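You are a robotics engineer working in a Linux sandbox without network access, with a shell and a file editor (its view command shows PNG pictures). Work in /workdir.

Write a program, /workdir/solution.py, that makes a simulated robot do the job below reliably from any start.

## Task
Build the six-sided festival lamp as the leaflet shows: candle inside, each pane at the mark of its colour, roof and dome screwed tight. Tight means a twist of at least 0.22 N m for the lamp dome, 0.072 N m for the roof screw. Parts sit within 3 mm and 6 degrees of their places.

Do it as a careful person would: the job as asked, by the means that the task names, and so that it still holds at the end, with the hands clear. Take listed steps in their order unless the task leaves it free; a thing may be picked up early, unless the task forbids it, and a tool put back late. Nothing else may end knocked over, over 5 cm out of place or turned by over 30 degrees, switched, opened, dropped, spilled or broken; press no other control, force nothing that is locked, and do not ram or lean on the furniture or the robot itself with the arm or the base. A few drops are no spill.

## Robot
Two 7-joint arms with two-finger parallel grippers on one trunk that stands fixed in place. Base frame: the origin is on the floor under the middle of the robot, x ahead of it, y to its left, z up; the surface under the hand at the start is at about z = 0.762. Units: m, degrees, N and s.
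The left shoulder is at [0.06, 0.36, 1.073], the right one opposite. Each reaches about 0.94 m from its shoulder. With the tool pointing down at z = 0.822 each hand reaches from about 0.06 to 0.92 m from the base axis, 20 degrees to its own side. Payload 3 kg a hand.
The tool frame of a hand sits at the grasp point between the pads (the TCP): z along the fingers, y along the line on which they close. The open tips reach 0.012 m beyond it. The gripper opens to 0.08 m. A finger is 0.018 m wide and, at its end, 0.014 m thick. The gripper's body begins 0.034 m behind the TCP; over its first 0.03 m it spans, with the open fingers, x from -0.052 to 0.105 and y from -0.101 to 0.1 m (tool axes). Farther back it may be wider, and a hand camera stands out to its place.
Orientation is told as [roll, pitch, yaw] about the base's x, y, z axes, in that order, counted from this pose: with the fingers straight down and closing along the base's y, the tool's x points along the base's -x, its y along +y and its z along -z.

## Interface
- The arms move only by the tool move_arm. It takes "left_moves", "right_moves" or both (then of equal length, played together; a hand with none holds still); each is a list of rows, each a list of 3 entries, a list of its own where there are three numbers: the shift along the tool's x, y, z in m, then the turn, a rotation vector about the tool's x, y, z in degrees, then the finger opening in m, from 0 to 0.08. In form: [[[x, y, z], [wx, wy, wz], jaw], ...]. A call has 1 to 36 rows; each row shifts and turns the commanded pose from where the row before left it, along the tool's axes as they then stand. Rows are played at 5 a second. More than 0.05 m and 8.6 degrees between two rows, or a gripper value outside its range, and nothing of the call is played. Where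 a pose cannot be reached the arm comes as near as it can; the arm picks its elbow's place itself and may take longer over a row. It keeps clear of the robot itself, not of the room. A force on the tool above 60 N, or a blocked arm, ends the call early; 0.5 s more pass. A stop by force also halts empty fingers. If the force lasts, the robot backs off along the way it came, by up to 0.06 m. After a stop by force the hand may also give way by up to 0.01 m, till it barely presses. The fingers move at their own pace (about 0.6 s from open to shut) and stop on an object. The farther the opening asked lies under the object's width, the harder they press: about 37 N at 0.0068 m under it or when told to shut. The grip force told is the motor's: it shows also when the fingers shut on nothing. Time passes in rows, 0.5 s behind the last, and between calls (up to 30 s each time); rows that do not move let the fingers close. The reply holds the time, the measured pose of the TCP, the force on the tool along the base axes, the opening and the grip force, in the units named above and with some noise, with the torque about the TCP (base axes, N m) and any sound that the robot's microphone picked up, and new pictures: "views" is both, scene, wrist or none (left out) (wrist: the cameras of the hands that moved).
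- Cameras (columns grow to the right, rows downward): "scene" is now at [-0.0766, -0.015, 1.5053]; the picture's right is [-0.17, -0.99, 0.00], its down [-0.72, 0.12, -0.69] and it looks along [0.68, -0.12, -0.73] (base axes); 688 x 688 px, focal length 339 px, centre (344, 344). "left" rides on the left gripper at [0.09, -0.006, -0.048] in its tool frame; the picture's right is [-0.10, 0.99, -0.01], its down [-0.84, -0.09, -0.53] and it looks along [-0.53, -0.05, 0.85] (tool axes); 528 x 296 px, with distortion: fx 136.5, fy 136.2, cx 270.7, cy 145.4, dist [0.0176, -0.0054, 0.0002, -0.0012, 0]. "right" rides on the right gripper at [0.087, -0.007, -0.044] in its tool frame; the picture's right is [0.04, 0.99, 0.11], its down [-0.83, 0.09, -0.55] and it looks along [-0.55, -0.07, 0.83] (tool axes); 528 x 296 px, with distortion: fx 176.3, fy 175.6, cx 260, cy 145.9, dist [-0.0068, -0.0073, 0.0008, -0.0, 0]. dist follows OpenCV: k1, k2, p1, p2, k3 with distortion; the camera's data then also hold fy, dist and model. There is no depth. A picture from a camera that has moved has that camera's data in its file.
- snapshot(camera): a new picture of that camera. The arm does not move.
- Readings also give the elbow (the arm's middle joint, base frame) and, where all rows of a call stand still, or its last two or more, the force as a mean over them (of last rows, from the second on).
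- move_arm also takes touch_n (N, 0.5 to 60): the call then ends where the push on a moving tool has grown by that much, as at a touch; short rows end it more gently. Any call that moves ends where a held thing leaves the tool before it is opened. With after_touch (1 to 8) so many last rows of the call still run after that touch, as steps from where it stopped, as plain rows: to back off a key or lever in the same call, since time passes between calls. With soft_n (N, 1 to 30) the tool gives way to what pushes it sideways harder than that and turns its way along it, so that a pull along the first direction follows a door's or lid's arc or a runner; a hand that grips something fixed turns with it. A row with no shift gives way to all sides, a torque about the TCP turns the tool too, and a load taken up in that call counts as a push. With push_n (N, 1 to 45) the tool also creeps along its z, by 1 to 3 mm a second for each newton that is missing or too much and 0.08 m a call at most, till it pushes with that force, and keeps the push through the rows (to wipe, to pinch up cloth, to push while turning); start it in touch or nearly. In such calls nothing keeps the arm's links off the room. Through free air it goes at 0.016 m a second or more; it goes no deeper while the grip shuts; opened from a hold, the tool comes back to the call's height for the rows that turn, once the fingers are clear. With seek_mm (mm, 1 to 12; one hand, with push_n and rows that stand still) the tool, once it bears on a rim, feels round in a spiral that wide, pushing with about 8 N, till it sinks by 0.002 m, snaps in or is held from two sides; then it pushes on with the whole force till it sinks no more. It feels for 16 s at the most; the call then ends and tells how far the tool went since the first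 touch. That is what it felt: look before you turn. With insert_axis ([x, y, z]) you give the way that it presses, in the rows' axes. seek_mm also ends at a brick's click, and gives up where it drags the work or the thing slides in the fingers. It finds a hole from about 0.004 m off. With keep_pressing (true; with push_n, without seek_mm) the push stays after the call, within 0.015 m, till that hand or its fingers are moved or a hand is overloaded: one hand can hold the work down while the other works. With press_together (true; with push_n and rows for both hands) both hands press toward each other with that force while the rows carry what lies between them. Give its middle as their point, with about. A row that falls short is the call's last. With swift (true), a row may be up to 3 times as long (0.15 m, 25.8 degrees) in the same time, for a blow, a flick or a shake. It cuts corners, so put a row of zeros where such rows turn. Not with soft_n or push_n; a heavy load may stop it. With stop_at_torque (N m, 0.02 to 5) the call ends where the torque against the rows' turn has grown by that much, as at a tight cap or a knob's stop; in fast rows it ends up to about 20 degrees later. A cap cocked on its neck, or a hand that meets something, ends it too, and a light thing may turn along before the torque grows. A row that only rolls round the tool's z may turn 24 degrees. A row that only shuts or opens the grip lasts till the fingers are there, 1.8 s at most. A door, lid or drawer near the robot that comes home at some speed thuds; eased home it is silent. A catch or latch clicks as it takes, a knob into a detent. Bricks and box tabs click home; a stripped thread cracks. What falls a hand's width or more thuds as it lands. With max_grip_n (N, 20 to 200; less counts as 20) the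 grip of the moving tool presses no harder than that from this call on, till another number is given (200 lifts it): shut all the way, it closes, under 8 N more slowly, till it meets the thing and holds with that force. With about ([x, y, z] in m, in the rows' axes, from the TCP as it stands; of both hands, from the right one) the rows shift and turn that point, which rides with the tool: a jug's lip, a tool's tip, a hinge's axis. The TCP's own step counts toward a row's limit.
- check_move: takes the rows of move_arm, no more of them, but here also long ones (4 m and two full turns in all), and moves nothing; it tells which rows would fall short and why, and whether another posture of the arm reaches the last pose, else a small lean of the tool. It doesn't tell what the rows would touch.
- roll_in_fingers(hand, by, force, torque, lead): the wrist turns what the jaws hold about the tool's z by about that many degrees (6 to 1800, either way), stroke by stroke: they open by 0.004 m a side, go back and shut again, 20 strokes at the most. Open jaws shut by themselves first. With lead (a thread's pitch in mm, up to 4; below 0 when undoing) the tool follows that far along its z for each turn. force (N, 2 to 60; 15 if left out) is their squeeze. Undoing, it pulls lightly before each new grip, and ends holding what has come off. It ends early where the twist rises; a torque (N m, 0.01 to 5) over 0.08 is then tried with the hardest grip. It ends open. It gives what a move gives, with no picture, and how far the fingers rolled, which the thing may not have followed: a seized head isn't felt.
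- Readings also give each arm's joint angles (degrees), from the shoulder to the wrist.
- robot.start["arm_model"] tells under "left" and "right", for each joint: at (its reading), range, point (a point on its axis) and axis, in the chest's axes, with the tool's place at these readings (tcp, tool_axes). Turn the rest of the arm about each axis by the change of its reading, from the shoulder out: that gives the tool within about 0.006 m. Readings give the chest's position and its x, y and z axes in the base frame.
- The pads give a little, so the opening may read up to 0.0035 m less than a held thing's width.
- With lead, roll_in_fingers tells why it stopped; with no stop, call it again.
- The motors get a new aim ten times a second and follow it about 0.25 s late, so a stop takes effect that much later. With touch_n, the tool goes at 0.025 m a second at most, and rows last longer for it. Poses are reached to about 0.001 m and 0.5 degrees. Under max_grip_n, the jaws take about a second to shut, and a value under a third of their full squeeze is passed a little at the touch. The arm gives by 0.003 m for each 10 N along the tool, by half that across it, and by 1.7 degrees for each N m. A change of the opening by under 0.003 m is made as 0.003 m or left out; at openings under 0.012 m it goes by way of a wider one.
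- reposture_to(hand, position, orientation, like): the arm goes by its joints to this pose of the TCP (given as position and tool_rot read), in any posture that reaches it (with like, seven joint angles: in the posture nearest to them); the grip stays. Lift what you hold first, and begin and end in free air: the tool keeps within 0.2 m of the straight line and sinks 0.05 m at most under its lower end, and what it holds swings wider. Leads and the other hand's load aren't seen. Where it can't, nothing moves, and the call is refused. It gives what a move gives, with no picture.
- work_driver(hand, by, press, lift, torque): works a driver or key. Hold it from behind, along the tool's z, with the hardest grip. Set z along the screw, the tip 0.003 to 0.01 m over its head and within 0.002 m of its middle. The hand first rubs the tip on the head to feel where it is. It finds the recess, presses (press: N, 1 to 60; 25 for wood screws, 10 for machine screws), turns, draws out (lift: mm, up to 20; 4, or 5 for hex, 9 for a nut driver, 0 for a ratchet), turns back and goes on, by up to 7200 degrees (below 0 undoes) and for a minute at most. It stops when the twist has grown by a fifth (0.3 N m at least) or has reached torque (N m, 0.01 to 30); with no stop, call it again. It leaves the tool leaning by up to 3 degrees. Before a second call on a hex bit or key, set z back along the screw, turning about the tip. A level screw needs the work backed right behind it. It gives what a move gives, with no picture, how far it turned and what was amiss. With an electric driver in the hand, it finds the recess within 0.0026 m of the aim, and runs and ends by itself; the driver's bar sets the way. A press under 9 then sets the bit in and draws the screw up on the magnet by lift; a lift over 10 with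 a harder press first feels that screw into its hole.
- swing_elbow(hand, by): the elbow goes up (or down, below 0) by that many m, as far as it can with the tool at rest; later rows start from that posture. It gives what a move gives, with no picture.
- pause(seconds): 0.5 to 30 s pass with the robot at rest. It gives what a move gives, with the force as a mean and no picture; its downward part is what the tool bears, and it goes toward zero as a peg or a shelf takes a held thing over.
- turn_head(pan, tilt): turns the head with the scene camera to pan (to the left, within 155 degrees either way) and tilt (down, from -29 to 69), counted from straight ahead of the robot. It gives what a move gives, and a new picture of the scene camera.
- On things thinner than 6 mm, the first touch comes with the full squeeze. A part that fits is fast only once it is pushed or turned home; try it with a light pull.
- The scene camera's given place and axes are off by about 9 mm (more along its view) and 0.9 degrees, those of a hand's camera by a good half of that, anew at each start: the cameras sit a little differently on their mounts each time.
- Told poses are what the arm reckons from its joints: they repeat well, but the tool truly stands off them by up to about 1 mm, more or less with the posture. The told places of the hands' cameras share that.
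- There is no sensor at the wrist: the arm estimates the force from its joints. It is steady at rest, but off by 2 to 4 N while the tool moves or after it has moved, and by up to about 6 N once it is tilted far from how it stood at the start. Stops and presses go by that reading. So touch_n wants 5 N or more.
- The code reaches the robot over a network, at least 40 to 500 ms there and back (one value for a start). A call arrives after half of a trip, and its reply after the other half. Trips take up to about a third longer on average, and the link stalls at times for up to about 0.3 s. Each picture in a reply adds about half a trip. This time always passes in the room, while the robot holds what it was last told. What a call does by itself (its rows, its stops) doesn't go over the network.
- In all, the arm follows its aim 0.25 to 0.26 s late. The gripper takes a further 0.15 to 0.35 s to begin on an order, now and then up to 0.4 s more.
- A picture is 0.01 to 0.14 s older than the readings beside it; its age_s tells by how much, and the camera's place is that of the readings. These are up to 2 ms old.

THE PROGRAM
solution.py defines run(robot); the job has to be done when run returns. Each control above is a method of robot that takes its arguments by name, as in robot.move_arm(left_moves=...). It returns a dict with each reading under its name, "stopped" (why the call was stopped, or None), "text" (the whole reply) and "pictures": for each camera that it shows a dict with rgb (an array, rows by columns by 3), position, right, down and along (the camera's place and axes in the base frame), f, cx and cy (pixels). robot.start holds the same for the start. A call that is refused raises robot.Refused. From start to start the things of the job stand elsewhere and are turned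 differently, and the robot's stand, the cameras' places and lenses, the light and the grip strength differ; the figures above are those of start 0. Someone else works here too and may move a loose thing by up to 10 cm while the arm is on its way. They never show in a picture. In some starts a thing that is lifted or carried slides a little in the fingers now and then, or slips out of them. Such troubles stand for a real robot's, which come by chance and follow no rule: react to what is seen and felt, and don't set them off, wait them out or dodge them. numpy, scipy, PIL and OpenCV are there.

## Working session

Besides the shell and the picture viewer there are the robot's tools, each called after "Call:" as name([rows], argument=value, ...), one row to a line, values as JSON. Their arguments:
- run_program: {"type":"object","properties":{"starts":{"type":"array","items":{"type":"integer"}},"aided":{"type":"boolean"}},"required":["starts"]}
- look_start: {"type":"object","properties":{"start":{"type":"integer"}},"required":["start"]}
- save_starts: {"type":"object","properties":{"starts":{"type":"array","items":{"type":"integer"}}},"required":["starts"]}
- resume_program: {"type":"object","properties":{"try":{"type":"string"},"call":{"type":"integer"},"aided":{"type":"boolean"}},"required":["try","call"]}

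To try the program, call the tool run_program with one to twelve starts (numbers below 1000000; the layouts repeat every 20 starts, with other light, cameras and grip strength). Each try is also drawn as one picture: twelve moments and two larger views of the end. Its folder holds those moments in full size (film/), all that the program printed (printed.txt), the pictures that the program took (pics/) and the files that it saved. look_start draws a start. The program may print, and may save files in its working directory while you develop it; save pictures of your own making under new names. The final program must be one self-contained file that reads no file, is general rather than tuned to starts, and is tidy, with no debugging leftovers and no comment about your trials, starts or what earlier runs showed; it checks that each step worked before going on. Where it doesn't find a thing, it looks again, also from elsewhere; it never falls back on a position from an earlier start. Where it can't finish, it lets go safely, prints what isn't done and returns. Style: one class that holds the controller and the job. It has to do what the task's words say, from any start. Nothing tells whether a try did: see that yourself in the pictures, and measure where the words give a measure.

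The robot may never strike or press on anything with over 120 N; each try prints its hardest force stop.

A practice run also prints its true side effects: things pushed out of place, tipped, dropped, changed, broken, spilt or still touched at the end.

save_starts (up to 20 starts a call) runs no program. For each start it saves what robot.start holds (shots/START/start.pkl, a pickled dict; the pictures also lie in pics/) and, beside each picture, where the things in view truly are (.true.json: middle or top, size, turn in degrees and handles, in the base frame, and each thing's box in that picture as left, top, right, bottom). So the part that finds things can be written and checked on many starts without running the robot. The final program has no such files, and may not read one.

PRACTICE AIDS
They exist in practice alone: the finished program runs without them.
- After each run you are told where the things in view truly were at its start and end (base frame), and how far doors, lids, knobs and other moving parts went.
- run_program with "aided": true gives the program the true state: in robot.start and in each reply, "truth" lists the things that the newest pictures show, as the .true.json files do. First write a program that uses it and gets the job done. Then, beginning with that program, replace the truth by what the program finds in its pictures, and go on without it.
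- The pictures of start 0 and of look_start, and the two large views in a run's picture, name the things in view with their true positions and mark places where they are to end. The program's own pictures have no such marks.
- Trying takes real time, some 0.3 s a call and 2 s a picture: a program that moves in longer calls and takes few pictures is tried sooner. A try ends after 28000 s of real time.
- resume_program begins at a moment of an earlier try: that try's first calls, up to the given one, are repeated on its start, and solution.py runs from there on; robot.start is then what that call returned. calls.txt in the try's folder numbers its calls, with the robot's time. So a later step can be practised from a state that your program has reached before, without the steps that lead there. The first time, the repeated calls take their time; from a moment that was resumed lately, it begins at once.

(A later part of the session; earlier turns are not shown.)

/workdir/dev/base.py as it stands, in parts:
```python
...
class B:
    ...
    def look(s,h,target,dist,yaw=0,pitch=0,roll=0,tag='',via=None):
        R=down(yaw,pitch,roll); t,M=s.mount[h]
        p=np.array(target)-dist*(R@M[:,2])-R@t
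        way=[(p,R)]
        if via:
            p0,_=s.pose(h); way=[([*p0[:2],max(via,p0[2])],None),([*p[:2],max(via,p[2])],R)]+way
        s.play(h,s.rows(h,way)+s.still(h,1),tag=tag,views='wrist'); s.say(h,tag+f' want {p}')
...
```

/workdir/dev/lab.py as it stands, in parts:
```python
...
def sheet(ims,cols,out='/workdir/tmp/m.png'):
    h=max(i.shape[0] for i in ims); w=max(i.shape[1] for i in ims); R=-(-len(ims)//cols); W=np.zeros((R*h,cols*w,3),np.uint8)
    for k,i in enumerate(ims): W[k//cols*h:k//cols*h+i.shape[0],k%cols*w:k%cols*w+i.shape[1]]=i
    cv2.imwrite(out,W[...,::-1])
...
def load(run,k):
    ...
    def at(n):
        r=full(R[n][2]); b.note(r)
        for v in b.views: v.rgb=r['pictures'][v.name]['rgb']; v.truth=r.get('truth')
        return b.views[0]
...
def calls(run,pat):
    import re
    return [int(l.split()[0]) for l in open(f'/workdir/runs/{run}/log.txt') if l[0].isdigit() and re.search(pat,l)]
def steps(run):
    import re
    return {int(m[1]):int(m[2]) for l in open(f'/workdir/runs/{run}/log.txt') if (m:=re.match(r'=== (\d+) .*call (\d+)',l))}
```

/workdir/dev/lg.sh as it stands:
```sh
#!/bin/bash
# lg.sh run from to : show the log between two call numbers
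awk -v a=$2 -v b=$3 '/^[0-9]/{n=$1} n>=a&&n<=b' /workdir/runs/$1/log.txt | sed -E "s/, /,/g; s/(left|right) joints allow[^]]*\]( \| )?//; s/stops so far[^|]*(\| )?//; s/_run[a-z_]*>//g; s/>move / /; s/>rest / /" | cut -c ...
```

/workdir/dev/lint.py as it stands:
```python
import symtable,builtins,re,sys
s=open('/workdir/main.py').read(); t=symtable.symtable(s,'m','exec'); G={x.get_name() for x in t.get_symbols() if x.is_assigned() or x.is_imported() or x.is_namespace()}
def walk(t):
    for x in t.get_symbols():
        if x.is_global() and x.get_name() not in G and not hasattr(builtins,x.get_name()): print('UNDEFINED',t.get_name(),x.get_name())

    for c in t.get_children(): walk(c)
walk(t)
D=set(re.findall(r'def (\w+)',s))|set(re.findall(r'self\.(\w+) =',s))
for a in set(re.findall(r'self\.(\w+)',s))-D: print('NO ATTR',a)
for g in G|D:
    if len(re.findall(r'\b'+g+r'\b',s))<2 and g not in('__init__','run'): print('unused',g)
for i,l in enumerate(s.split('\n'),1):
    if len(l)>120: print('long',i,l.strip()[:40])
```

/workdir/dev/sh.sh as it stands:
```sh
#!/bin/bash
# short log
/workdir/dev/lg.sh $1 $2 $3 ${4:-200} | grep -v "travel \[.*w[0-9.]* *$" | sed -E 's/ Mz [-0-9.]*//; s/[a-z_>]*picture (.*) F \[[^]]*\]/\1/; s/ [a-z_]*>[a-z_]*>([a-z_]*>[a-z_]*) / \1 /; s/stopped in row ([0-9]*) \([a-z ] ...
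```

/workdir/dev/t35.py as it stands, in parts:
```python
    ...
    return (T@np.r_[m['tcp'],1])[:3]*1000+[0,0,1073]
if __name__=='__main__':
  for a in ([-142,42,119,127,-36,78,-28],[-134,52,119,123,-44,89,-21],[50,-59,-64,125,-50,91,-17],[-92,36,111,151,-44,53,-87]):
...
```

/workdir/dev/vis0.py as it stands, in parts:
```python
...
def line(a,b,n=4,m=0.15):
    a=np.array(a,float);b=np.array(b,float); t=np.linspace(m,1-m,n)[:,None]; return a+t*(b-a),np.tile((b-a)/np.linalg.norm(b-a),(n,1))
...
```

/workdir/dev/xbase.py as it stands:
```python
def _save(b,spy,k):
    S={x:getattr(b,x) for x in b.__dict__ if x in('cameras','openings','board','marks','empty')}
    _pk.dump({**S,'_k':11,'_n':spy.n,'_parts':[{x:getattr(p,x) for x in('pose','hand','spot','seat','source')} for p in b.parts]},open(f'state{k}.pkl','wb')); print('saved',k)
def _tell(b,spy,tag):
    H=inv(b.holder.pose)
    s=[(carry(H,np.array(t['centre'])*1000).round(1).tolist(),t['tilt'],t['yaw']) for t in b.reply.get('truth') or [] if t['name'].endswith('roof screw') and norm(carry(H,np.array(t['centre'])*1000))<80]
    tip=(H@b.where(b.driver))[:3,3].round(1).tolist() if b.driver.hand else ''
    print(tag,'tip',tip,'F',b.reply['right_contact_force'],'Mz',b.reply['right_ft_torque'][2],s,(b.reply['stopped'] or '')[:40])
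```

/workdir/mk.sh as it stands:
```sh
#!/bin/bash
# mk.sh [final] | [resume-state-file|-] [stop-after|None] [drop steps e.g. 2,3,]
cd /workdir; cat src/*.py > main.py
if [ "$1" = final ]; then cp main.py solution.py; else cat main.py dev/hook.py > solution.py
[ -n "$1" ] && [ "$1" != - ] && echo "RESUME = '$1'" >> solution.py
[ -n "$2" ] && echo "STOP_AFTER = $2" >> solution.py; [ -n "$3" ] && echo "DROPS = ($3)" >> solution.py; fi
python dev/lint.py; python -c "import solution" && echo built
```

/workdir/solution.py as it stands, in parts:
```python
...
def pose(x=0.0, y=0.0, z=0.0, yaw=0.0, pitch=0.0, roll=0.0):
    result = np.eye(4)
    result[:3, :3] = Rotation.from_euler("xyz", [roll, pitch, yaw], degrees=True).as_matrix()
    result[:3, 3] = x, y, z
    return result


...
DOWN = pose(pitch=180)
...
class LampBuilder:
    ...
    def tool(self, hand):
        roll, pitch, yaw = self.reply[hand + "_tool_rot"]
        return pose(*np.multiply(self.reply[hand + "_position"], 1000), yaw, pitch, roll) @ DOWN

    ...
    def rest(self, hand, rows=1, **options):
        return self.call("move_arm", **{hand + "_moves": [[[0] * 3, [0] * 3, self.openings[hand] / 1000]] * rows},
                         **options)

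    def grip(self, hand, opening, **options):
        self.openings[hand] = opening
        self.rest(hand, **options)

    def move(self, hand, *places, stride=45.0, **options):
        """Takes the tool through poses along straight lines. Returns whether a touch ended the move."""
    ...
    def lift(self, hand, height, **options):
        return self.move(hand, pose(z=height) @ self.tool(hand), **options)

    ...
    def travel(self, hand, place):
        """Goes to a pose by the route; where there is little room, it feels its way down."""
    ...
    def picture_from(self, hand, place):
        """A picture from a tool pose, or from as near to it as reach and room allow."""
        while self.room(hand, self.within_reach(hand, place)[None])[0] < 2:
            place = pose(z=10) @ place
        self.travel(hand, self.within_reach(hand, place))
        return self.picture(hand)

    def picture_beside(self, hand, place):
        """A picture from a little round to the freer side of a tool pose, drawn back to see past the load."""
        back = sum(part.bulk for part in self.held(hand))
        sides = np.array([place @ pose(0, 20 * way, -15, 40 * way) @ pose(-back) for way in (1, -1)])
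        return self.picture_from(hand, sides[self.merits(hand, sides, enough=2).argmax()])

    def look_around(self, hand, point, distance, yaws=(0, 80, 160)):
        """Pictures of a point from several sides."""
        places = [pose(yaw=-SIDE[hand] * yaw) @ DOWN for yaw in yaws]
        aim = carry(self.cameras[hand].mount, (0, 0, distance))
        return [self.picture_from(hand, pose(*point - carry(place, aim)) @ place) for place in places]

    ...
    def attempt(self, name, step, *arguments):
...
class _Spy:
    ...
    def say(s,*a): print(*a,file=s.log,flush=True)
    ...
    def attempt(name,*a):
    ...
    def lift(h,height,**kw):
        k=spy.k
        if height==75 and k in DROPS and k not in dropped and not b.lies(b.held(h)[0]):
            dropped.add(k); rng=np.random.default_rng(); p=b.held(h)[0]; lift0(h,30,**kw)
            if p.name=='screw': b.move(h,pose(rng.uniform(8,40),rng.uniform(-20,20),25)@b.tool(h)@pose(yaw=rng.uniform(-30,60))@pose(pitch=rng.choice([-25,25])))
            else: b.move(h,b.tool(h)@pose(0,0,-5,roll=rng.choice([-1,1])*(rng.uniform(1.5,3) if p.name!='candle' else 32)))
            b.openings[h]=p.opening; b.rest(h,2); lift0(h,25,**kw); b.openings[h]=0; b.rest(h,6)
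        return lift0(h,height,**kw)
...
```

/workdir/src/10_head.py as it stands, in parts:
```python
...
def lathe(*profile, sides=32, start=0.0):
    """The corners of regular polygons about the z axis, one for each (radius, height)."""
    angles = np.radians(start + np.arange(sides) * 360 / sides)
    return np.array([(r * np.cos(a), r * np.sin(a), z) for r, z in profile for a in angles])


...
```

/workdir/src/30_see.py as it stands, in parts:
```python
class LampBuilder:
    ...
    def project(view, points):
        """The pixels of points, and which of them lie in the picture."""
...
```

```bash
cd /workdir; dev/sh.sh 045_start57 315 400 150 | grep -E "search" | cut -c1-150; dev/sh.sh 045_start57 326 332 150
```

```text
    search screw  True [0.37,0.47] [425.3,-173.2,743.4,78.0,-0.8,86.3] err [-1.3,3.4,-3.3] yaw -20.0 lean 78.0/74
    search screw  False [0.3,0.34] [425.3,-173.2,743.4,78.0,-0.8,86.3] err [-1.3,3.4,-3.3] yaw -20.0 lean 78.0/74
    search screw  True [0.37,0.41] [434.9,-182.8,748.5,74.1,-0.7,-166.1] err [0.4,0.3,2.3] yaw -3.8 lean 74.1/74
    search screw  False [0.26,0.4] [434.9,-182.8,748.5,74.1,-0.7,-166.1] err [0.4,0.3,2.3] yaw -3.8 lean 74.1/74
    search screw  True [0.35,0.54] [424.1,-179.7,747.1,80.0,-0.5,90.0] err [-2.4,-2.7,0.2] yaw -17.3 lean 80.0/74
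    search screw  False [0.37,0.35] [424.1,-179.7,747.1,80.0,-0.5,90.0] err [-2.4,-2.7,0.2] yaw -17.3 lean 80.0/74
    search screw  True [0.32,0.46] [441.6,-173.3,745.3,78.9,-0.2,-88.6] err [2.1,3.5,-1.4] yaw -17.6 lean 78.9/74
    search screw  False [0.29,0.35] [441.6,-173.3,745.3,78.9,-0.2,-88.6] err [2.1,3.5,-1.4] yaw -17.6 lean 78.9/74
    search screw  True [0.38,0.41] [416.8,-172.9,742.3,75.1,-0.3,90.5] err [-9.9,4.2,-4.1] yaw -18.4 lean 75.1/74
    search screw  False [0.26,0.31] [416.8,-172.9,742.3,75.1,-0.3,90.5] err [-9.9,4.2,-4.1] yaw -18.4 lean 75.1/74
326 t632 r [404.5,-171.1,867.5] [-0.2,0.0,160.2] w18.2 PIC 
    search screw  True [0.37,0.47] [425.3,-173.2,743.4,78.0,-0.8,86.3] err [-1.3,3.4,-3.3] yaw -20.0 lean 78.0/74
329 t638 r [429.3,-193.5,806.5] [-0.2,0.0,40.1] w21.3 PIC 
331 t642 r [428.8,-173.5,791.6] [-0.2,0.0,0.0] w21.3 PIC 
    search screw  False [0.3,0.34] [425.3,-173.2,743.4,78.0,-0.8,86.3] err [-1.3,3.4,-3.3] yaw -20.0 lean 78.0/74
!!! Trouble with starting screw 2: the screw isn't where it was seen
```

```bash
cd /workdir/dev && cat > t38.py <<'E'
from lab import *
def alpha(v):
    im=v.image/v.camera.white.astype(np.float32); c=im-im.mean(2,keepdims=True)
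    g=cv2.medianBlur(np.uint8(np.clip(2*c+128,0,255)),31)/np.float32(2)-63.75
    return np.clip(((g-c)*g).sum(2)/((g*g).sum(2)+20),0,1)
def crop(b,v,P,im,sc=4):
    u=b.project(v,P)[0].astype(int); im=cv2.copyMakeBorder(im,40,40,40,40,0)[u[1]+18:u[1]+62,u[0]+14:u[0]+66]
    return cv2.resize(im,None,fx=sc,fy=sc,interpolation=cv2.INTER_CUBIC)
if __name__=='__main__':
    ims=[]
    for run,k,P,ns in (('045_start57',11,(433,-177,748.),(316,318,320,326,329,331)),('043_start57',10,(434,-211,753.),(270,272,274,280,283,285)),('043_start44',10,(352,-250,808.),None)):
        b=load(run,k); off=min(steps(run).values()); ns=ns or calls(run,'PIC'); ns=[n for n in ns if n>steps(run)[k]][:6]
        V=[b.at(n-off) for n in ns]; P=np.array(P)
        ims+=[crop(b,v,P,v.rgb) for v in V]+[crop(b,v,P,np.uint8(255*alpha(v))[...,None].repeat(3,2)) for v in V]
    sheet(ims,6)
E
python t38.py
```

```text
(no output)
```

View /workdir/tmp/m.png

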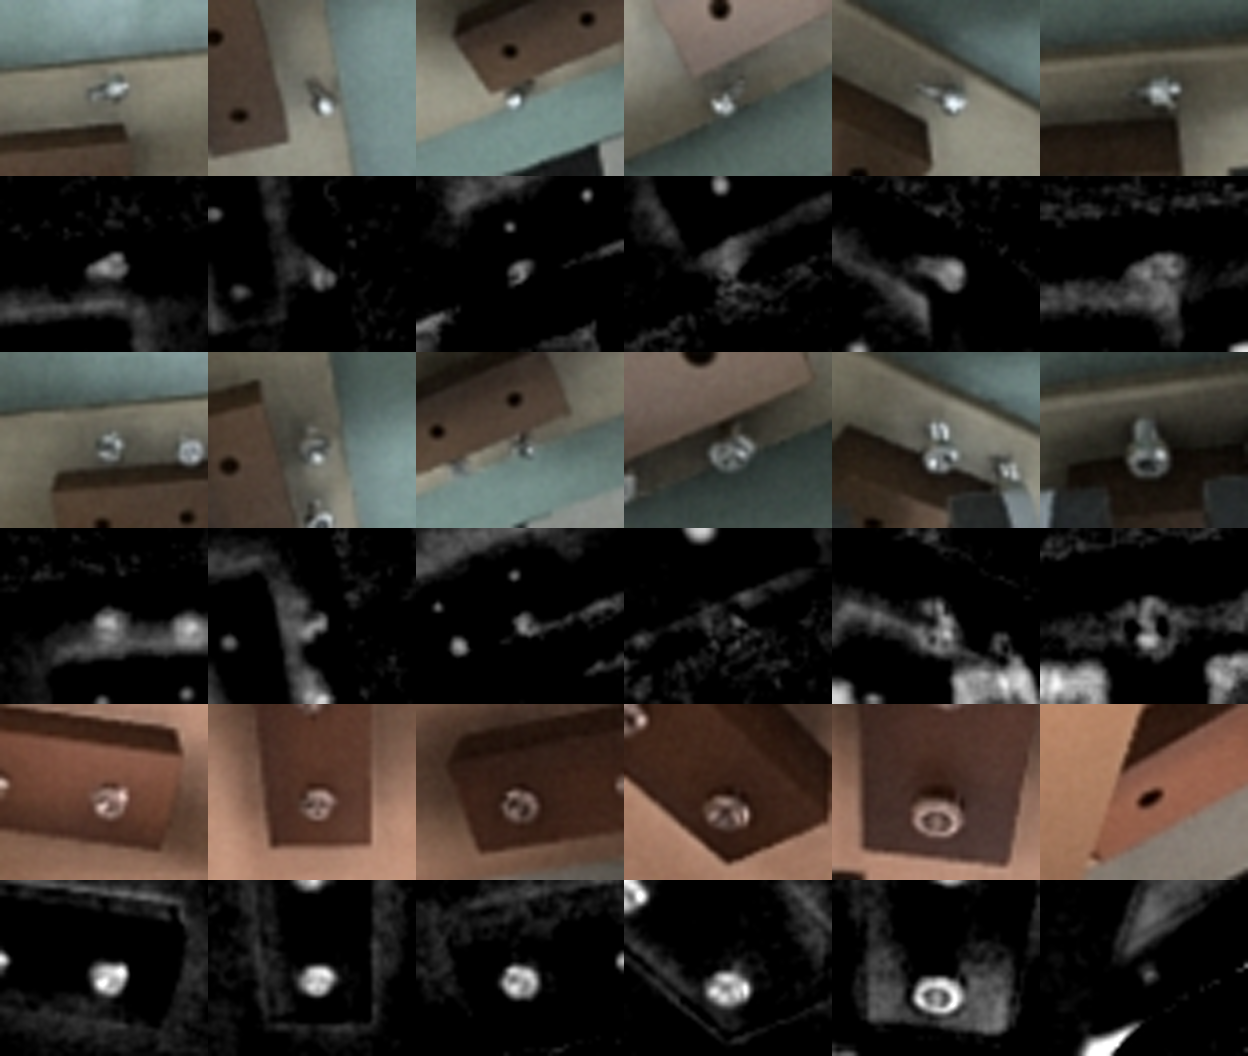

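```bash
cd /workdir/dev && python - <<'E'
s=open('t38.py').read()
a=s.index('def alpha'); c=s.index('def crop')
s=s[:a]+'''def alpha(v,L=12):
    lines=[cv2.line(np.zeros((2*L+1,2*L+1),np.uint8),*[(round(L+w*x),round(L+w*y)) for w in (1,-1)],1) for x,y,_ in lathe((L,0),sides=24)[:12]]
    im=np.uint8(v.image)
    lo=np.max([cv2.morphologyEx(im,cv2.MORPH_OPEN,k) for k in lines],0); hi=np.min([cv2.morphologyEx(im,cv2.MORPH_CLOSE,k) for k in lines],0)
    r=norm(np.float32(hi)-lo,axis=2); r=r/(0.25*v.image.mean(2).mean())
    return r*r/(1+r*r)
'''+s[c:]
open('t38.py','w').write(s)
E
time python t38.py
```

```text
real	0m1.890s
user	0m1.723s
sys	0m0.199s
```

View /workdir/tmp/m.png

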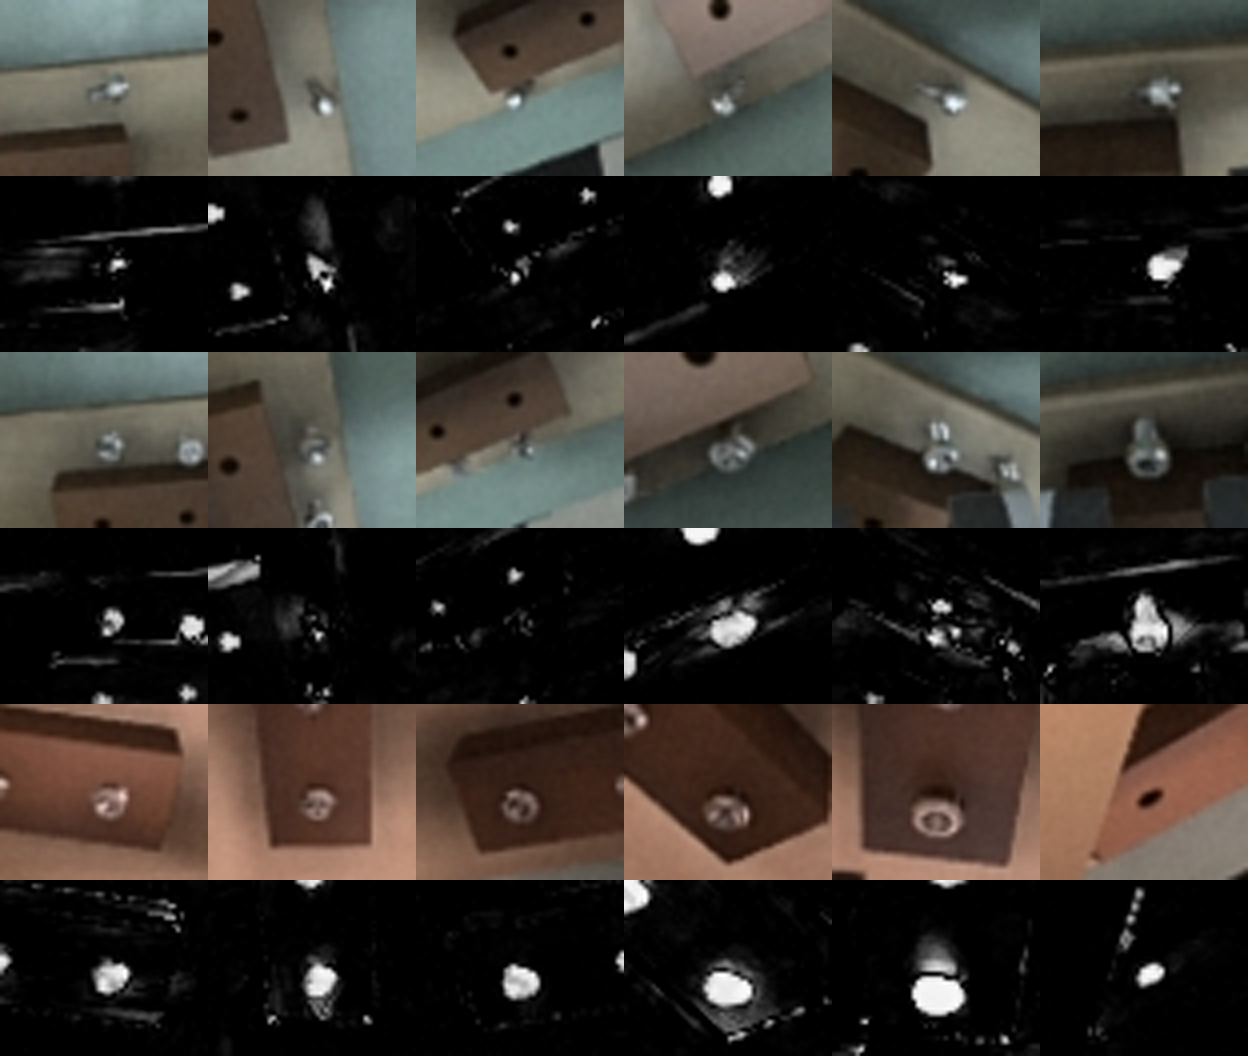

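```bash
cd /workdir
python - <<'E'
import pickle
R=pickle.load(open('/workdir/runs/045_start57/rec.pkl','rb'))
print([t for t in R[12][2]['truth'] if t['name'].endswith('roof screw')])
E
cat > dev/x7.py <<'E'
def experiment(b,spy):
    b.attempt('s',b.survey); b.attempt('c',b.fit_candle); b.attempt('r',b.fit_roof); _save(b,spy,10); spy.say(f'=== 10 x (call 0)'); h='right'; rng=np.random.default_rng(); D=[]
    for s in b.screws: b.attempt('l',b.locate,h,s)
    for k,s in enumerate(b.screws):
        if not b.attempt('p',b.pick,h,s): continue
        P=pose(*b.roof.spot[:2,3]+(0,50*k-25),b.board[2,3]+60)
        b.travel(h,P@pose(yaw=rng.uniform(-20,160))@DOWN); b.move(h,pose(z=-27)@b.tool(h)@pose(pitch=-25)); b.grip(h,21); b.rest(h,3); s.hand=None; s.pose=None; b.lift(h,40)
    for k in (0,1):
        P=np.r_[b.roof.spot[:2,3]+(0,50*k-25),b.board[2,3]]
        b.look_around(h,P,200,(0,))
        T=[t for t in spy.truth if t['name'].endswith('roof screw') and all(norm(np.array(t['centre'])*1000-d['c'])>3 for d in D)]
        if not T: continue
        t=min(T,key=lambda t:norm(np.array(t['centre'])*1000-P)); c=np.array(t['centre'])*1000; d=dict(t=t,c=c); D.append(d)
        for dist,up in ((150,16),(97,16),(75,0)):
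            d[dist]=[]
            for yaw in (0,80,160): b.look_around(h,c+(0,0,up),dist,(yaw,)); d[dist].append(spy.n)
        d['hover']=[]
        for yaw in rng.uniform(-30,170,2):
            H=pose(*c+(0,0,6),yaw)@DOWN@pose(z=-45); b.picture_beside(h,H); n=spy.n; b.picture_from(h,H); d['hover'].append((n,spy.n))
        _pk.dump(D,open('data.pkl','wb'))
E
./mk.sh; cat dev/xbase.py dev/x7.py >> solution.py; python - <<'E'
import json,glob
for k in list(range(20))+list(range(100,120)):
    f=glob.glob(f'/workdir/shots/{k}/pics/*right.json')[0]; print(k,round(json.load(open(f))['f']),end='; ')
E
```

```text
[{'name': 'roof screw', 'centre': [0.433, -0.177, 0.748], 'size': [0.009, 0.009, 0.013], 'yaw': 20.0, 'tilt': 74, 'foot_top_z': [0.741, 0.755]}, {'name': 'roof screw', 'centre': [0.603, 0.012, 0.872], 'size': [0.009, 0.009, 0.013], 'yaw': -157.0, 'tilt': 0, 'foot_top_z': [0.865, 0.878]}]
built
0 176; 1 113; 2 144; 3 152; 4 172; 5 147; 6 198; 7 143; 8 128; 9 162; 10 166; 11 220; 12 163; 13 160; 14 216; 15 151; 16 145; 17 118; 18 132; 19 125; 100 212; 101 144; 102 163; 103 166; 104 135; 105 154; 106 118; 107 133; 108 116; 109 141; 110 204; 111 153; 112 132; 113 154; 114 172; 115 161; 116 175; 117 152; 118 138; 119 137; 
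```

Call:
run_program(starts=[1,19,106,57,112,4], aided=true)

```text
start 1: the program ran to its end; ended at 400 s after 175 calls; force stops 0; side effects: none; picture: runs/046_start1/film.png
truly, at the start (base frame, m): blue mosaic pane middle [0.727, 0.238, 0.798], turned 178.0 degrees; yellow mosaic pane middle [0.52, 0.126, 0.798], turned 78.0 degrees; red mosaic pane middle [0.643, 0.123, 0.798], turned -3.0 degrees; blue mosaic pane middle [0.726, 0.118, 0.798], turned 146.0 degrees; yellow mosaic pane middle [0.561, 0.238, 0.798], turned 162.0 degrees; red mosaic pane middle [0.637, 0.239, 0.798], turned -91.0 degrees; battery candle middle [0.589, -0.2, 0.794], turned 171.0 degrees; lamp roof middle [0.56, -0.351, 0.764], turned -39.0 degrees; lamp dome middle [0.731, -0.244, 0.781], turned -8.0 degrees; electric cross screwdriver middle [0.715, -0.388, 0.905], turned -91.0 degrees; way bar (green end pushed in: it drives in; red: o middle [0.71, -0.388, 0.854], slid to 0.005 (shut -0.005, open 0.005); tool block middle [0.716, -0.387, 0.781], turned -91.0 degrees; lamp frame middle [0.654, -0.052, 0.807], turned -91.0 degrees; lamp board middle [0.634, -0.051, 0.75], turned -91.0 degrees
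truly, at the end (base frame, m): blue mosaic pane middle [0.727, 0.238, 0.798], turned 178.0 degrees; yellow mosaic pane middle [0.52, 0.126, 0.798], turned 78.0 degrees; red mosaic pane middle [0.643, 0.123, 0.798], turned -3.0 degrees; blue mosaic pane middle [0.726, 0.118, 0.798], turned 146.0 degrees; yellow mosaic pane middle [0.561, 0.238, 0.798], turned 162.0 degrees; red mosaic pane middle [0.637, 0.239, 0.798], turned -91.0 degrees; battery candle middle [0.654, -0.052, 0.81], turned 170.0 degrees; lamp roof middle [0.655, -0.052, 0.88], turned -91.0 degrees; roof screw middle [0.564, -0.328, 0.749], turned -104.0 degrees; roof screw middle [0.561, -0.374, 0.749], turned -91.0 degrees; lamp dome middle [0.731, -0.244, 0.781], turned -8.0 degrees; tool block middle [0.716, -0.387, 0.781], turned -91.0 degrees; lamp frame middle [0.654, -0.052, 0.807], turned -91.0 degrees; lamp board middle [0.634, -0.051, 0.75], turned -91.0 degrees
truly, parts that move: way bar (green end pushed in: it drives in; red: o slides from -5 (shut) to 5 (open) mm: 5 at the start, 5 to 5 on the way, 5 at the end; electric cross screwdriver shaft turns from 0 (shut) to 360 (open) degrees: -0 at the start, -0 to -0 on the way, -0 at the end
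[76] saved 10
[175] sim 400s real 358s

start 19: the program ran to its end; ended at 414 s after 184 calls; force stops 0; side effects: none; picture: runs/046_start19/film.png
truly, at the start (base frame, m): red mosaic pane middle [0.466, 0.237, 0.81], turned -144.0 degrees; blue mosaic pane middle [0.659, 0.139, 0.81], turned 161.0 degrees; yellow mosaic pane middle [0.48, 0.118, 0.81], turned 177.0 degrees; red mosaic pane middle [0.627, 0.268, 0.81], turned 144.0 degrees; blue mosaic pane middle [0.545, 0.127, 0.81], turned -178.0 degrees; yellow mosaic pane middle [0.574, 0.238, 0.81], turned 92.0 degrees; battery candle middle [0.562, -0.228, 0.806], turned -133.0 degrees; lamp roof middle [0.548, -0.357, 0.776], turned -36.0 degrees; roof screw middle [0.48, -0.184, 0.773], turned -83.0 degrees; roof screw middle [0.484, -0.214, 0.773], turned -54.0 degrees; lamp dome middle [0.708, -0.254, 0.793], turned 35.0 degrees; electric cross screwdriver middle [0.712, -0.364, 0.917], turned -83.0 degrees; way bar (green end pushed in: it drives in; red: o middle [0.707, -0.364, 0.866], slid to 0.005 (shut -0.005, open 0.005); electric cross screwdriver shaft middle [0.712, -0.363, 0.813], turned to -0.0 degrees (shut 0.0, open 360.0); tool block middle [0.713, -0.363, 0.793], turned -83.0 degrees; lamp frame middle [0.609, -0.038, 0.819], turned -83.0 degrees
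truly, at the end (base frame, m): red mosaic pane middle [0.466, 0.237, 0.81], turned -144.0 degrees; blue mosaic pane middle [0.659, 0.139, 0.81], turned 161.0 degrees; yellow mosaic pane middle [0.48, 0.118, 0.81], turned 177.0 degrees; red mosaic pane middle [0.627, 0.268, 0.81], turned 144.0 degrees; blue mosaic pane middle [0.545, 0.127, 0.81], turned -178.0 degrees; yellow mosaic pane middle [0.574, 0.238, 0.81], turned 92.0 degrees; battery candle middle [0.608, -0.038, 0.822], turned -163.0 degrees; lamp roof middle [0.609, -0.038, 0.892], turned -84.0 degrees; roof screw middle [0.549, -0.326, 0.761], turned -70.0 degrees; roof screw middle [0.553, -0.391, 0.761], turned 125.0 degrees; lamp dome middle [0.708, -0.254, 0.793], turned 35.0 degrees; tool block middle [0.713, -0.363, 0.793], turned -83.0 degrees; electric cross screwdriver middle [0.712, -0.364, 0.917], turned -83.0 degrees; lamp frame middle [0.609, -0.038, 0.819], turned -83.0 degrees; lamp board middle [0.589, -0.04, 0.762], turned -83.0 degrees
truly, parts that move: way bar (green end pushed in: it drives in; red: o slides from -5 (shut) to 5 (open) mm: 5 at the start, 5 to 5 on the way, 5 at the end; electric cross screwdriver shaft turns from 0 (shut) to 360 (open) degrees: -0 at the start, -0 to -0 on the way, -0 at the end
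[78] saved 10
[184] sim 414s real 356s

start 106: the program ran to its end; ended at 524 s after 219 calls; force stops 0; side effects: none; picture: runs/046_start106/film.png
truly, at the start (base frame, m): blue mosaic pane middle [0.692, 0.124, 0.802], turned 74.0 degrees; red mosaic pane middle [0.622, 0.13, 0.802], turned 172.0 degrees; yellow mosaic pane middle [0.527, 0.014, 0.802], turned -10.0 degrees; blue mosaic pane middle [0.607, 0.013, 0.802], turned -12.0 degrees; red mosaic pane middle [0.686, 0.005, 0.802], turned 170.0 degrees; yellow mosaic pane middle [0.543, 0.136, 0.802], turned 12.0 degrees; battery candle middle [0.54, -0.289, 0.798], turned -174.0 degrees; lamp roof middle [0.517, -0.487, 0.769], turned 172.0 degrees; lamp dome middle [0.714, -0.321, 0.785], turned -99.0 degrees; electric cross screwdriver middle [0.679, -0.455, 0.909], turned -94.0 degrees; way bar (green end pushed in: it drives in; red: o middle [0.675, -0.456, 0.858], slid to 0.005 (shut -0.005, open 0.005); tool block middle [0.681, -0.458, 0.785], turned -93.0 degrees; lamp frame middle [0.63, -0.153, 0.811], turned -92.0 degrees; lamp board middle [0.61, -0.159, 0.754], turned -93.0 degrees
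truly, at the end (base frame, m): blue mosaic pane middle [0.692, 0.124, 0.802], turned 74.0 degrees; red mosaic pane middle [0.622, 0.13, 0.802], turned 172.0 degrees; yellow mosaic pane middle [0.527, 0.014, 0.802], turned -10.0 degrees; blue mosaic pane middle [0.607, 0.013, 0.802], turned -12.0 degrees; red mosaic pane middle [0.686, 0.005, 0.802], turned 170.0 degrees; yellow mosaic pane middle [0.543, 0.136, 0.802], turned 12.0 degrees; battery candle middle [0.63, -0.153, 0.814], turned 156.0 degrees; lamp roof middle [0.63, -0.154, 0.885], turned 87.0 degrees; roof screw middle [0.516, -0.461, 0.754], turned -136.0 degrees; roof screw middle [0.502, -0.511, 0.754], turned 36.0 degrees; lamp dome middle [0.714, -0.321, 0.785], turned -99.0 degrees; way bar (green end pushed in: it drives in; red: o middle [0.675, -0.456, 0.858], slid to 0.005 (shut -0.005, open 0.005); electric cross screwdriver shaft middle [0.681, -0.457, 0.805], turned to 0.1 degrees (shut 0.0, open 360.0); electric cross screwdriver middle [0.679, -0.455, 0.909], turned -94.0 degrees; tool block middle [0.681, -0.458, 0.785], turned -93.0 degrees; lamp board middle [0.61, -0.159, 0.754], turned -93.0 degrees
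truly, parts that move: way bar (green end pushed in: it drives in; red: o slides from -5 (shut) to 5 (open) mm: 5 at the start, 5 to 5 on the way, 5 at the end; electric cross screwdriver shaft turns from 0 (shut) to 360 (open) degrees: 0.1 at the start, 0.1 to 0.1 on the way, 0.1 at the end
[80] saved 10
[219] sim 524s real 429s

start 57: the program ran to its end; ended at 268 s after 112 calls; force stops 1, the hardest at 60 N; side effects: mosaic screw0 is still touched; mosaic tools is still touched; picture: runs/046_start57/film.png
truly, at the start (base frame, m): yellow mosaic pane middle [0.494, 0.114, 0.797], turned -90.0 degrees; red mosaic pane middle [0.563, 0.225, 0.797], turned 105.0 degrees; blue mosaic pane middle [0.505, 0.235, 0.797], turned -171.0 degrees; yellow mosaic pane middle [0.658, 0.23, 0.797], turned -168.0 degrees; red mosaic pane middle [0.677, 0.107, 0.8], turned -90.0 degrees; blue mosaic pane middle [0.584, 0.114, 0.797], turned -90.0 degrees; battery candle middle [0.547, -0.222, 0.793], turned -54.0 degrees; lamp roof middle [0.49, -0.361, 0.763], turned -62.0 degrees; roof screw middle [0.438, -0.184, 0.751], turned 124.0 degrees; roof screw middle [0.434, -0.211, 0.751], turned 119.0 degrees; lamp dome middle [0.699, -0.254, 0.78], turned -68.0 degrees; electric cross screwdriver middle [0.617, -0.376, 0.904], turned -125.0 degrees; way bar (green end pushed in: it drives in; red: o middle [0.614, -0.374, 0.853], slid to 0.005 (shut -0.005, open 0.005); electric cross screwdriver shaft middle [0.619, -0.377, 0.8], turned to -0.0 degrees (shut 0.0, open 360.0); tool block middle [0.62, -0.376, 0.78], turned -99.0 degrees; lamp frame middle [0.597, -0.054, 0.806], turned -94.0 degrees
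truly, at the end (base frame, m): yellow mosaic pane middle [0.494, 0.114, 0.797], turned -90.0 degrees; red mosaic pane middle [0.563, 0.225, 0.797], turned 105.0 degrees; blue mosaic pane middle [0.505, 0.235, 0.797], turned -171.0 degrees; yellow mosaic pane middle [0.658, 0.23, 0.797], turned -168.0 degrees; red mosaic pane middle [0.677, 0.114, 0.797], turned -90.0 degrees; blue mosaic pane middle [0.584, 0.114, 0.797], turned -90.0 degrees; battery candle middle [0.597, -0.055, 0.809], turned -84.0 degrees; lamp roof middle [0.597, -0.054, 0.879], turned -94.0 degrees; roof screw middle [0.48, -0.381, 0.782], turned -61.0 degrees; lamp dome middle [0.699, -0.254, 0.78], turned -68.0 degrees; tool block middle [0.62, -0.376, 0.78], turned -99.0 degrees; electric cross screwdriver middle [0.617, -0.377, 0.904], turned -125.0 degrees; lamp board middle [0.584, -0.057, 0.749], turned -90.0 degrees; lamp frame middle [0.597, -0.054, 0.806], turned -94.0 degrees
truly, parts that move: way bar (green end pushed in: it drives in; red: o slides from -5 (shut) to 5 (open) mm: 5 at the start, 5 to 5 on the way, 5 at the end; electric cross screwdriver shaft turns from 0 (shut) to 360 (open) degrees: -0 at the start, -0 to -0 on the way, -0 at the end
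[79] saved 10
[112] Traceback (most recent call last):
  File "solution.py", line 1320, in run
    try: globals()['experiment'](b,spy) if 'experiment' in globals() else b.build()
         ~~~~~~~~~~~~~~~~~~~~~~~^^^^^^^
  File "solution.py", line 1338, in experiment
    b.travel(h,P@pose(yaw=rng.uniform(-20,160))@DOWN); b.move(h,pose(z=-27)@b.tool(h)@pose(pitch=-25)); b.grip(h,21); b.rest(h,3); s.hand=None; s.pose=None; b.lift(h,40)
                                                       ~~~~~~^^^^^^^^^^^^^^^^^^^^^^^^^^^^^^^^^^^^^^^^^
  File "solution.py", line 554, in move
    raise RuntimeError(f"the {hand} arm was stopped: {stopped}")
RuntimeError: the right arm was stopped: stopped in row 3 (right hand): the force on the tool passed its limit at 60 N (the readings are from after the stop); the commanded pose is now the measured one

[112] sim 268s real 247s

start 112: the program ran to its end; ended at 312 s after 147 calls; force stops 0; side effects: none; picture: runs/046_start112/film.png
truly, at the start (base frame, m): red mosaic pane middle [0.519, 0.252, 0.843], turned -96.0 degrees; blue mosaic pane middle [0.626, 0.245, 0.843], turned -94.0 degrees; yellow mosaic pane middle [0.437, 0.139, 0.843], turned -179.0 degrees; red mosaic pane middle [0.596, 0.123, 0.843], turned -178.0 degrees; blue mosaic pane middle [0.527, 0.132, 0.843], turned -94.0 degrees; yellow mosaic pane middle [0.459, 0.251, 0.843], turned 159.0 degrees; battery candle middle [0.41, -0.219, 0.839], turned -40.0 degrees; lamp roof middle [0.397, -0.339, 0.81], turned -168.0 degrees; lamp dome middle [0.611, -0.237, 0.826], turned -77.0 degrees; electric cross screwdriver middle [0.577, -0.336, 0.95], turned -94.0 degrees; way bar (green end pushed in: it drives in; red: o middle [0.57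, -0.336, 0.9], slid to 0.005 (shut -0.005, open 0.005); lamp frame middle [0.534, -0.031, 0.852], turned -94.0 degrees; electric cross screwdriver shaft middle [0.574, -0.338, 0.846], turned to 0.1 degrees (shut 0.0, open 360.0); lamp board middle [0.514, -0.037, 0.795], turned -94.0 degrees; festival lamp leaflet middle [0.825, -0.133, 0.922], turned -91.0 degrees; tool block middle [0.574, -0.338, 0.826], turned -94.0 degrees
truly, at the end (base frame, m): red mosaic pane middle [0.519, 0.252, 0.843], turned -96.0 degrees; blue mosaic pane middle [0.626, 0.245, 0.843], turned -94.0 degrees; yellow mosaic pane middle [0.437, 0.139, 0.843], turned -179.0 degrees; red mosaic pane middle [0.596, 0.123, 0.843], turned -178.0 degrees; blue mosaic pane middle [0.527, 0.132, 0.843], turned -94.0 degrees; yellow mosaic pane middle [0.459, 0.251, 0.843], turned 159.0 degrees; battery candle middle [0.533, -0.032, 0.855], turned -40.0 degrees; lamp roof middle [0.533, -0.031, 0.926], turned -94.0 degrees; lamp dome middle [0.611, -0.237, 0.826], turned -77.0 degrees; way bar (green end pushed in: it drives in; red: o middle [0.57, -0.336, 0.9], slid to 0.005 (shut -0.005, open 0.005); electric cross screwdriver middle [0.577, -0.336, 0.95], turned -94.0 degrees; electric cross screwdriver shaft middle [0.574, -0.338, 0.846], turned to 0.1 degrees (shut 0.0, open 360.0); tool block middle [0.574, -0.338, 0.826], turned -94.0 degrees; lamp board middle [0.514, -0.037, 0.795], turned -94.0 degrees; lamp frame middle [0.534, -0.031, 0.852], turned -94.0 degrees
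truly, parts that move: way bar (green end pushed in: it drives in; red: o slides from -5 (shut) to 5 (open) mm: 5 at the start, 5 to 5 on the way, 5 at the end; electric cross screwdriver shaft turns from 0 (shut) to 360 (open) degrees: 0.1 at the start, 0.1 to 0.1 on the way, 0.1 at the end
[79] saved 10
[128] Trouble with p: there is no room for the right hand at the screw
[129] Trouble with p: there is no room for the right hand at the screw
[130] Trouble with p: there is no room for the right hand at the screw
[131] Trouble with p: there is no room for the right hand at the screw
[132] Trouble with p: there is no room for the right hand at the screw
[133] Trouble with p: there is no room for the right hand at the screw
[134] Trouble with p: there is no room for the right hand at the screw
[135] Trouble with p: there is no room for the right hand at the screw
[136] Trouble with p: there is no room for the right hand at the screw
[137] Trouble with p: there is no room for the right hand at the screw
[138] Trouble with p: there is no room for the right hand at the screw
[139] Trouble with p: there is no room for the right hand at the screw
[140] Trouble with p: there is no room for the right hand at the screw
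[141] Trouble with p: there is no room for the right hand at the screw
[142] Trouble with p: there is no room for the right hand at the screw
[143] Trouble with p: there is no room for the right hand at the screw
[147] sim 312s real 243s

start 4: the program ran to its end; ended at 508 s after 278 calls; force stops 0; side effects: none; picture: runs/046_start4/film.png
truly, at the start (base frame, m): blue mosaic pane middle [0.586, 0.159, 0.843], turned 144.0 degrees; red mosaic pane middle [0.384, 0.167, 0.843], turned -94.0 degrees; yellow mosaic pane middle [0.471, 0.061, 0.843], turned -78.0 degrees; blue mosaic pane middle [0.401, 0.048, 0.843], turned -156.0 degrees; red mosaic pane middle [0.491, 0.164, 0.843], turned -10.0 degrees; yellow mosaic pane middle [0.581, 0.039, 0.843], turned -31.0 degrees; battery candle middle [0.451, -0.268, 0.839], turned 19.0 degrees; lamp roof middle [0.39, -0.375, 0.81], turned 60.0 degrees; lamp dome middle [0.606, -0.35, 0.826], turned 10.0 degrees; electric cross screwdriver middle [0.55, -0.465, 0.95], turned -93.0 degrees; way bar (green end pushed in: it drives in; red: o middle [0.546, -0.465, 0.9], slid to 0.005 (shut -0.005, open 0.005); electric cross screwdriver shaft middle [0.551, -0.465, 0.846], turned to 0.0 degrees (shut 0.0, open 360.0); tool block middle [0.552, -0.465, 0.826], turned -93.0 degrees; lamp frame middle [0.503, -0.127, 0.852], turned -93.0 degrees; lamp board middle [0.483, -0.126, 0.795], turned -93.0 degrees; festival lamp leaflet middle [0.809, -0.068, 0.923], turned -86.0 degrees
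truly, at the end (base frame, m): blue mosaic pane middle [0.586, 0.159, 0.843], turned 144.0 degrees; red mosaic pane middle [0.384, 0.167, 0.843], turned -94.0 degrees; yellow mosaic pane middle [0.471, 0.061, 0.843], turned -78.0 degrees; blue mosaic pane middle [0.401, 0.048, 0.843], turned -156.0 degrees; red mosaic pane middle [0.491, 0.164, 0.843], turned -10.0 degrees; yellow mosaic pane middle [0.581, 0.039, 0.843], turned -31.0 degrees; battery candle middle [0.502, -0.128, 0.855], turned 17.0 degrees; lamp roof middle [0.503, -0.126, 0.926], turned 87.0 degrees; roof screw middle [0.389, -0.398, 0.795], turned -87.0 degrees; roof screw middle [0.393, -0.349, 0.795], turned -88.0 degrees; lamp dome middle [0.606, -0.35, 0.826], turned 10.0 degrees; electric cross screwdriver shaft middle [0.551, -0.465, 0.846], turned to -0.0 degrees (shut 0.0, open 360.0); tool block middle [0.552, -0.465, 0.826], turned -93.0 degrees; electric cross screwdriver middle [0.55, -0.466, 0.95], turned -93.0 degrees; lamp frame middle [0.503, -0.127, 0.852], turned -93.0 degrees; lamp board middle [0.483, -0.126, 0.795], turned -93.0 degrees
truly, parts that move: way bar (green end pushed in: it drives in; red: o slides from -5 (shut) to 5 (open) mm: 5 at the start, 5 to 5 on the way, 5 at the end; electric cross screwdriver shaft turns from 0 (shut) to 360 (open) degrees: 0 at the start, 0 to 0 on the way, -0 at the end
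[139] Trouble with c: the candle doesn't go into its place
[171] saved 10
[278] sim 508s real 562s
```

```bash
cd /workdir/dev && cat > t39.py <<'E'
from lab import *
from t38 import crop
def alpha(v):
    im=v.image/v.camera.white.astype(np.float32); c=im-im.mean(2,keepdims=True)
    g=cv2.medianBlur(np.uint8(np.clip(2*c+128,0,255)),41)/np.float32(2)-63.75
    return np.clip(((g-c)*g).sum(2)/((g*g).sum(2)+20),0,1)
def data():
    for f in sorted(glob.glob('/workdir/runs/046*/data.pkl')):
        run=f.split('/')[3]; b=load(run,10)
        for d in pickle.load(open(f,'rb')): yield run,b,d
if __name__=='__main__':
    ims=[]
    for run,b,d in data():
        print(run,d['t']['tilt'],d['t']['yaw'],d['c']-b.roof.spot[:3,3])
        for n in (d[75][0],d[75][2],d['hover'][0][1]):
            v=b.at(n); ims+=[crop(b,v,d['c'],v.rgb,2),crop(b,v,d['c'],np.uint8(255*alpha(v))[...,None].repeat(3,2),2)]
    sheet(ims,12)
E
python t39.py
```

```text
046_start1 74 -91.0 [  1.63 -22.69   3.67]
046_start1 74 -104.0 [ 4.63 23.31  3.67]
046_start106 74 36.0 [-14.38 -24.2    3.67]
046_start106 74 -136.0 [-0.38 25.8   3.67]
046_start19 74 125.0 [  5.54 -34.45   3.22]
046_start19 74 -70.0 [ 1.54 30.55  3.22]
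046_start4 74 -87.0 [ -0.17 -22.4    3.77]
046_start4 74 -88.0 [ 3.83 26.6   3.77]
```

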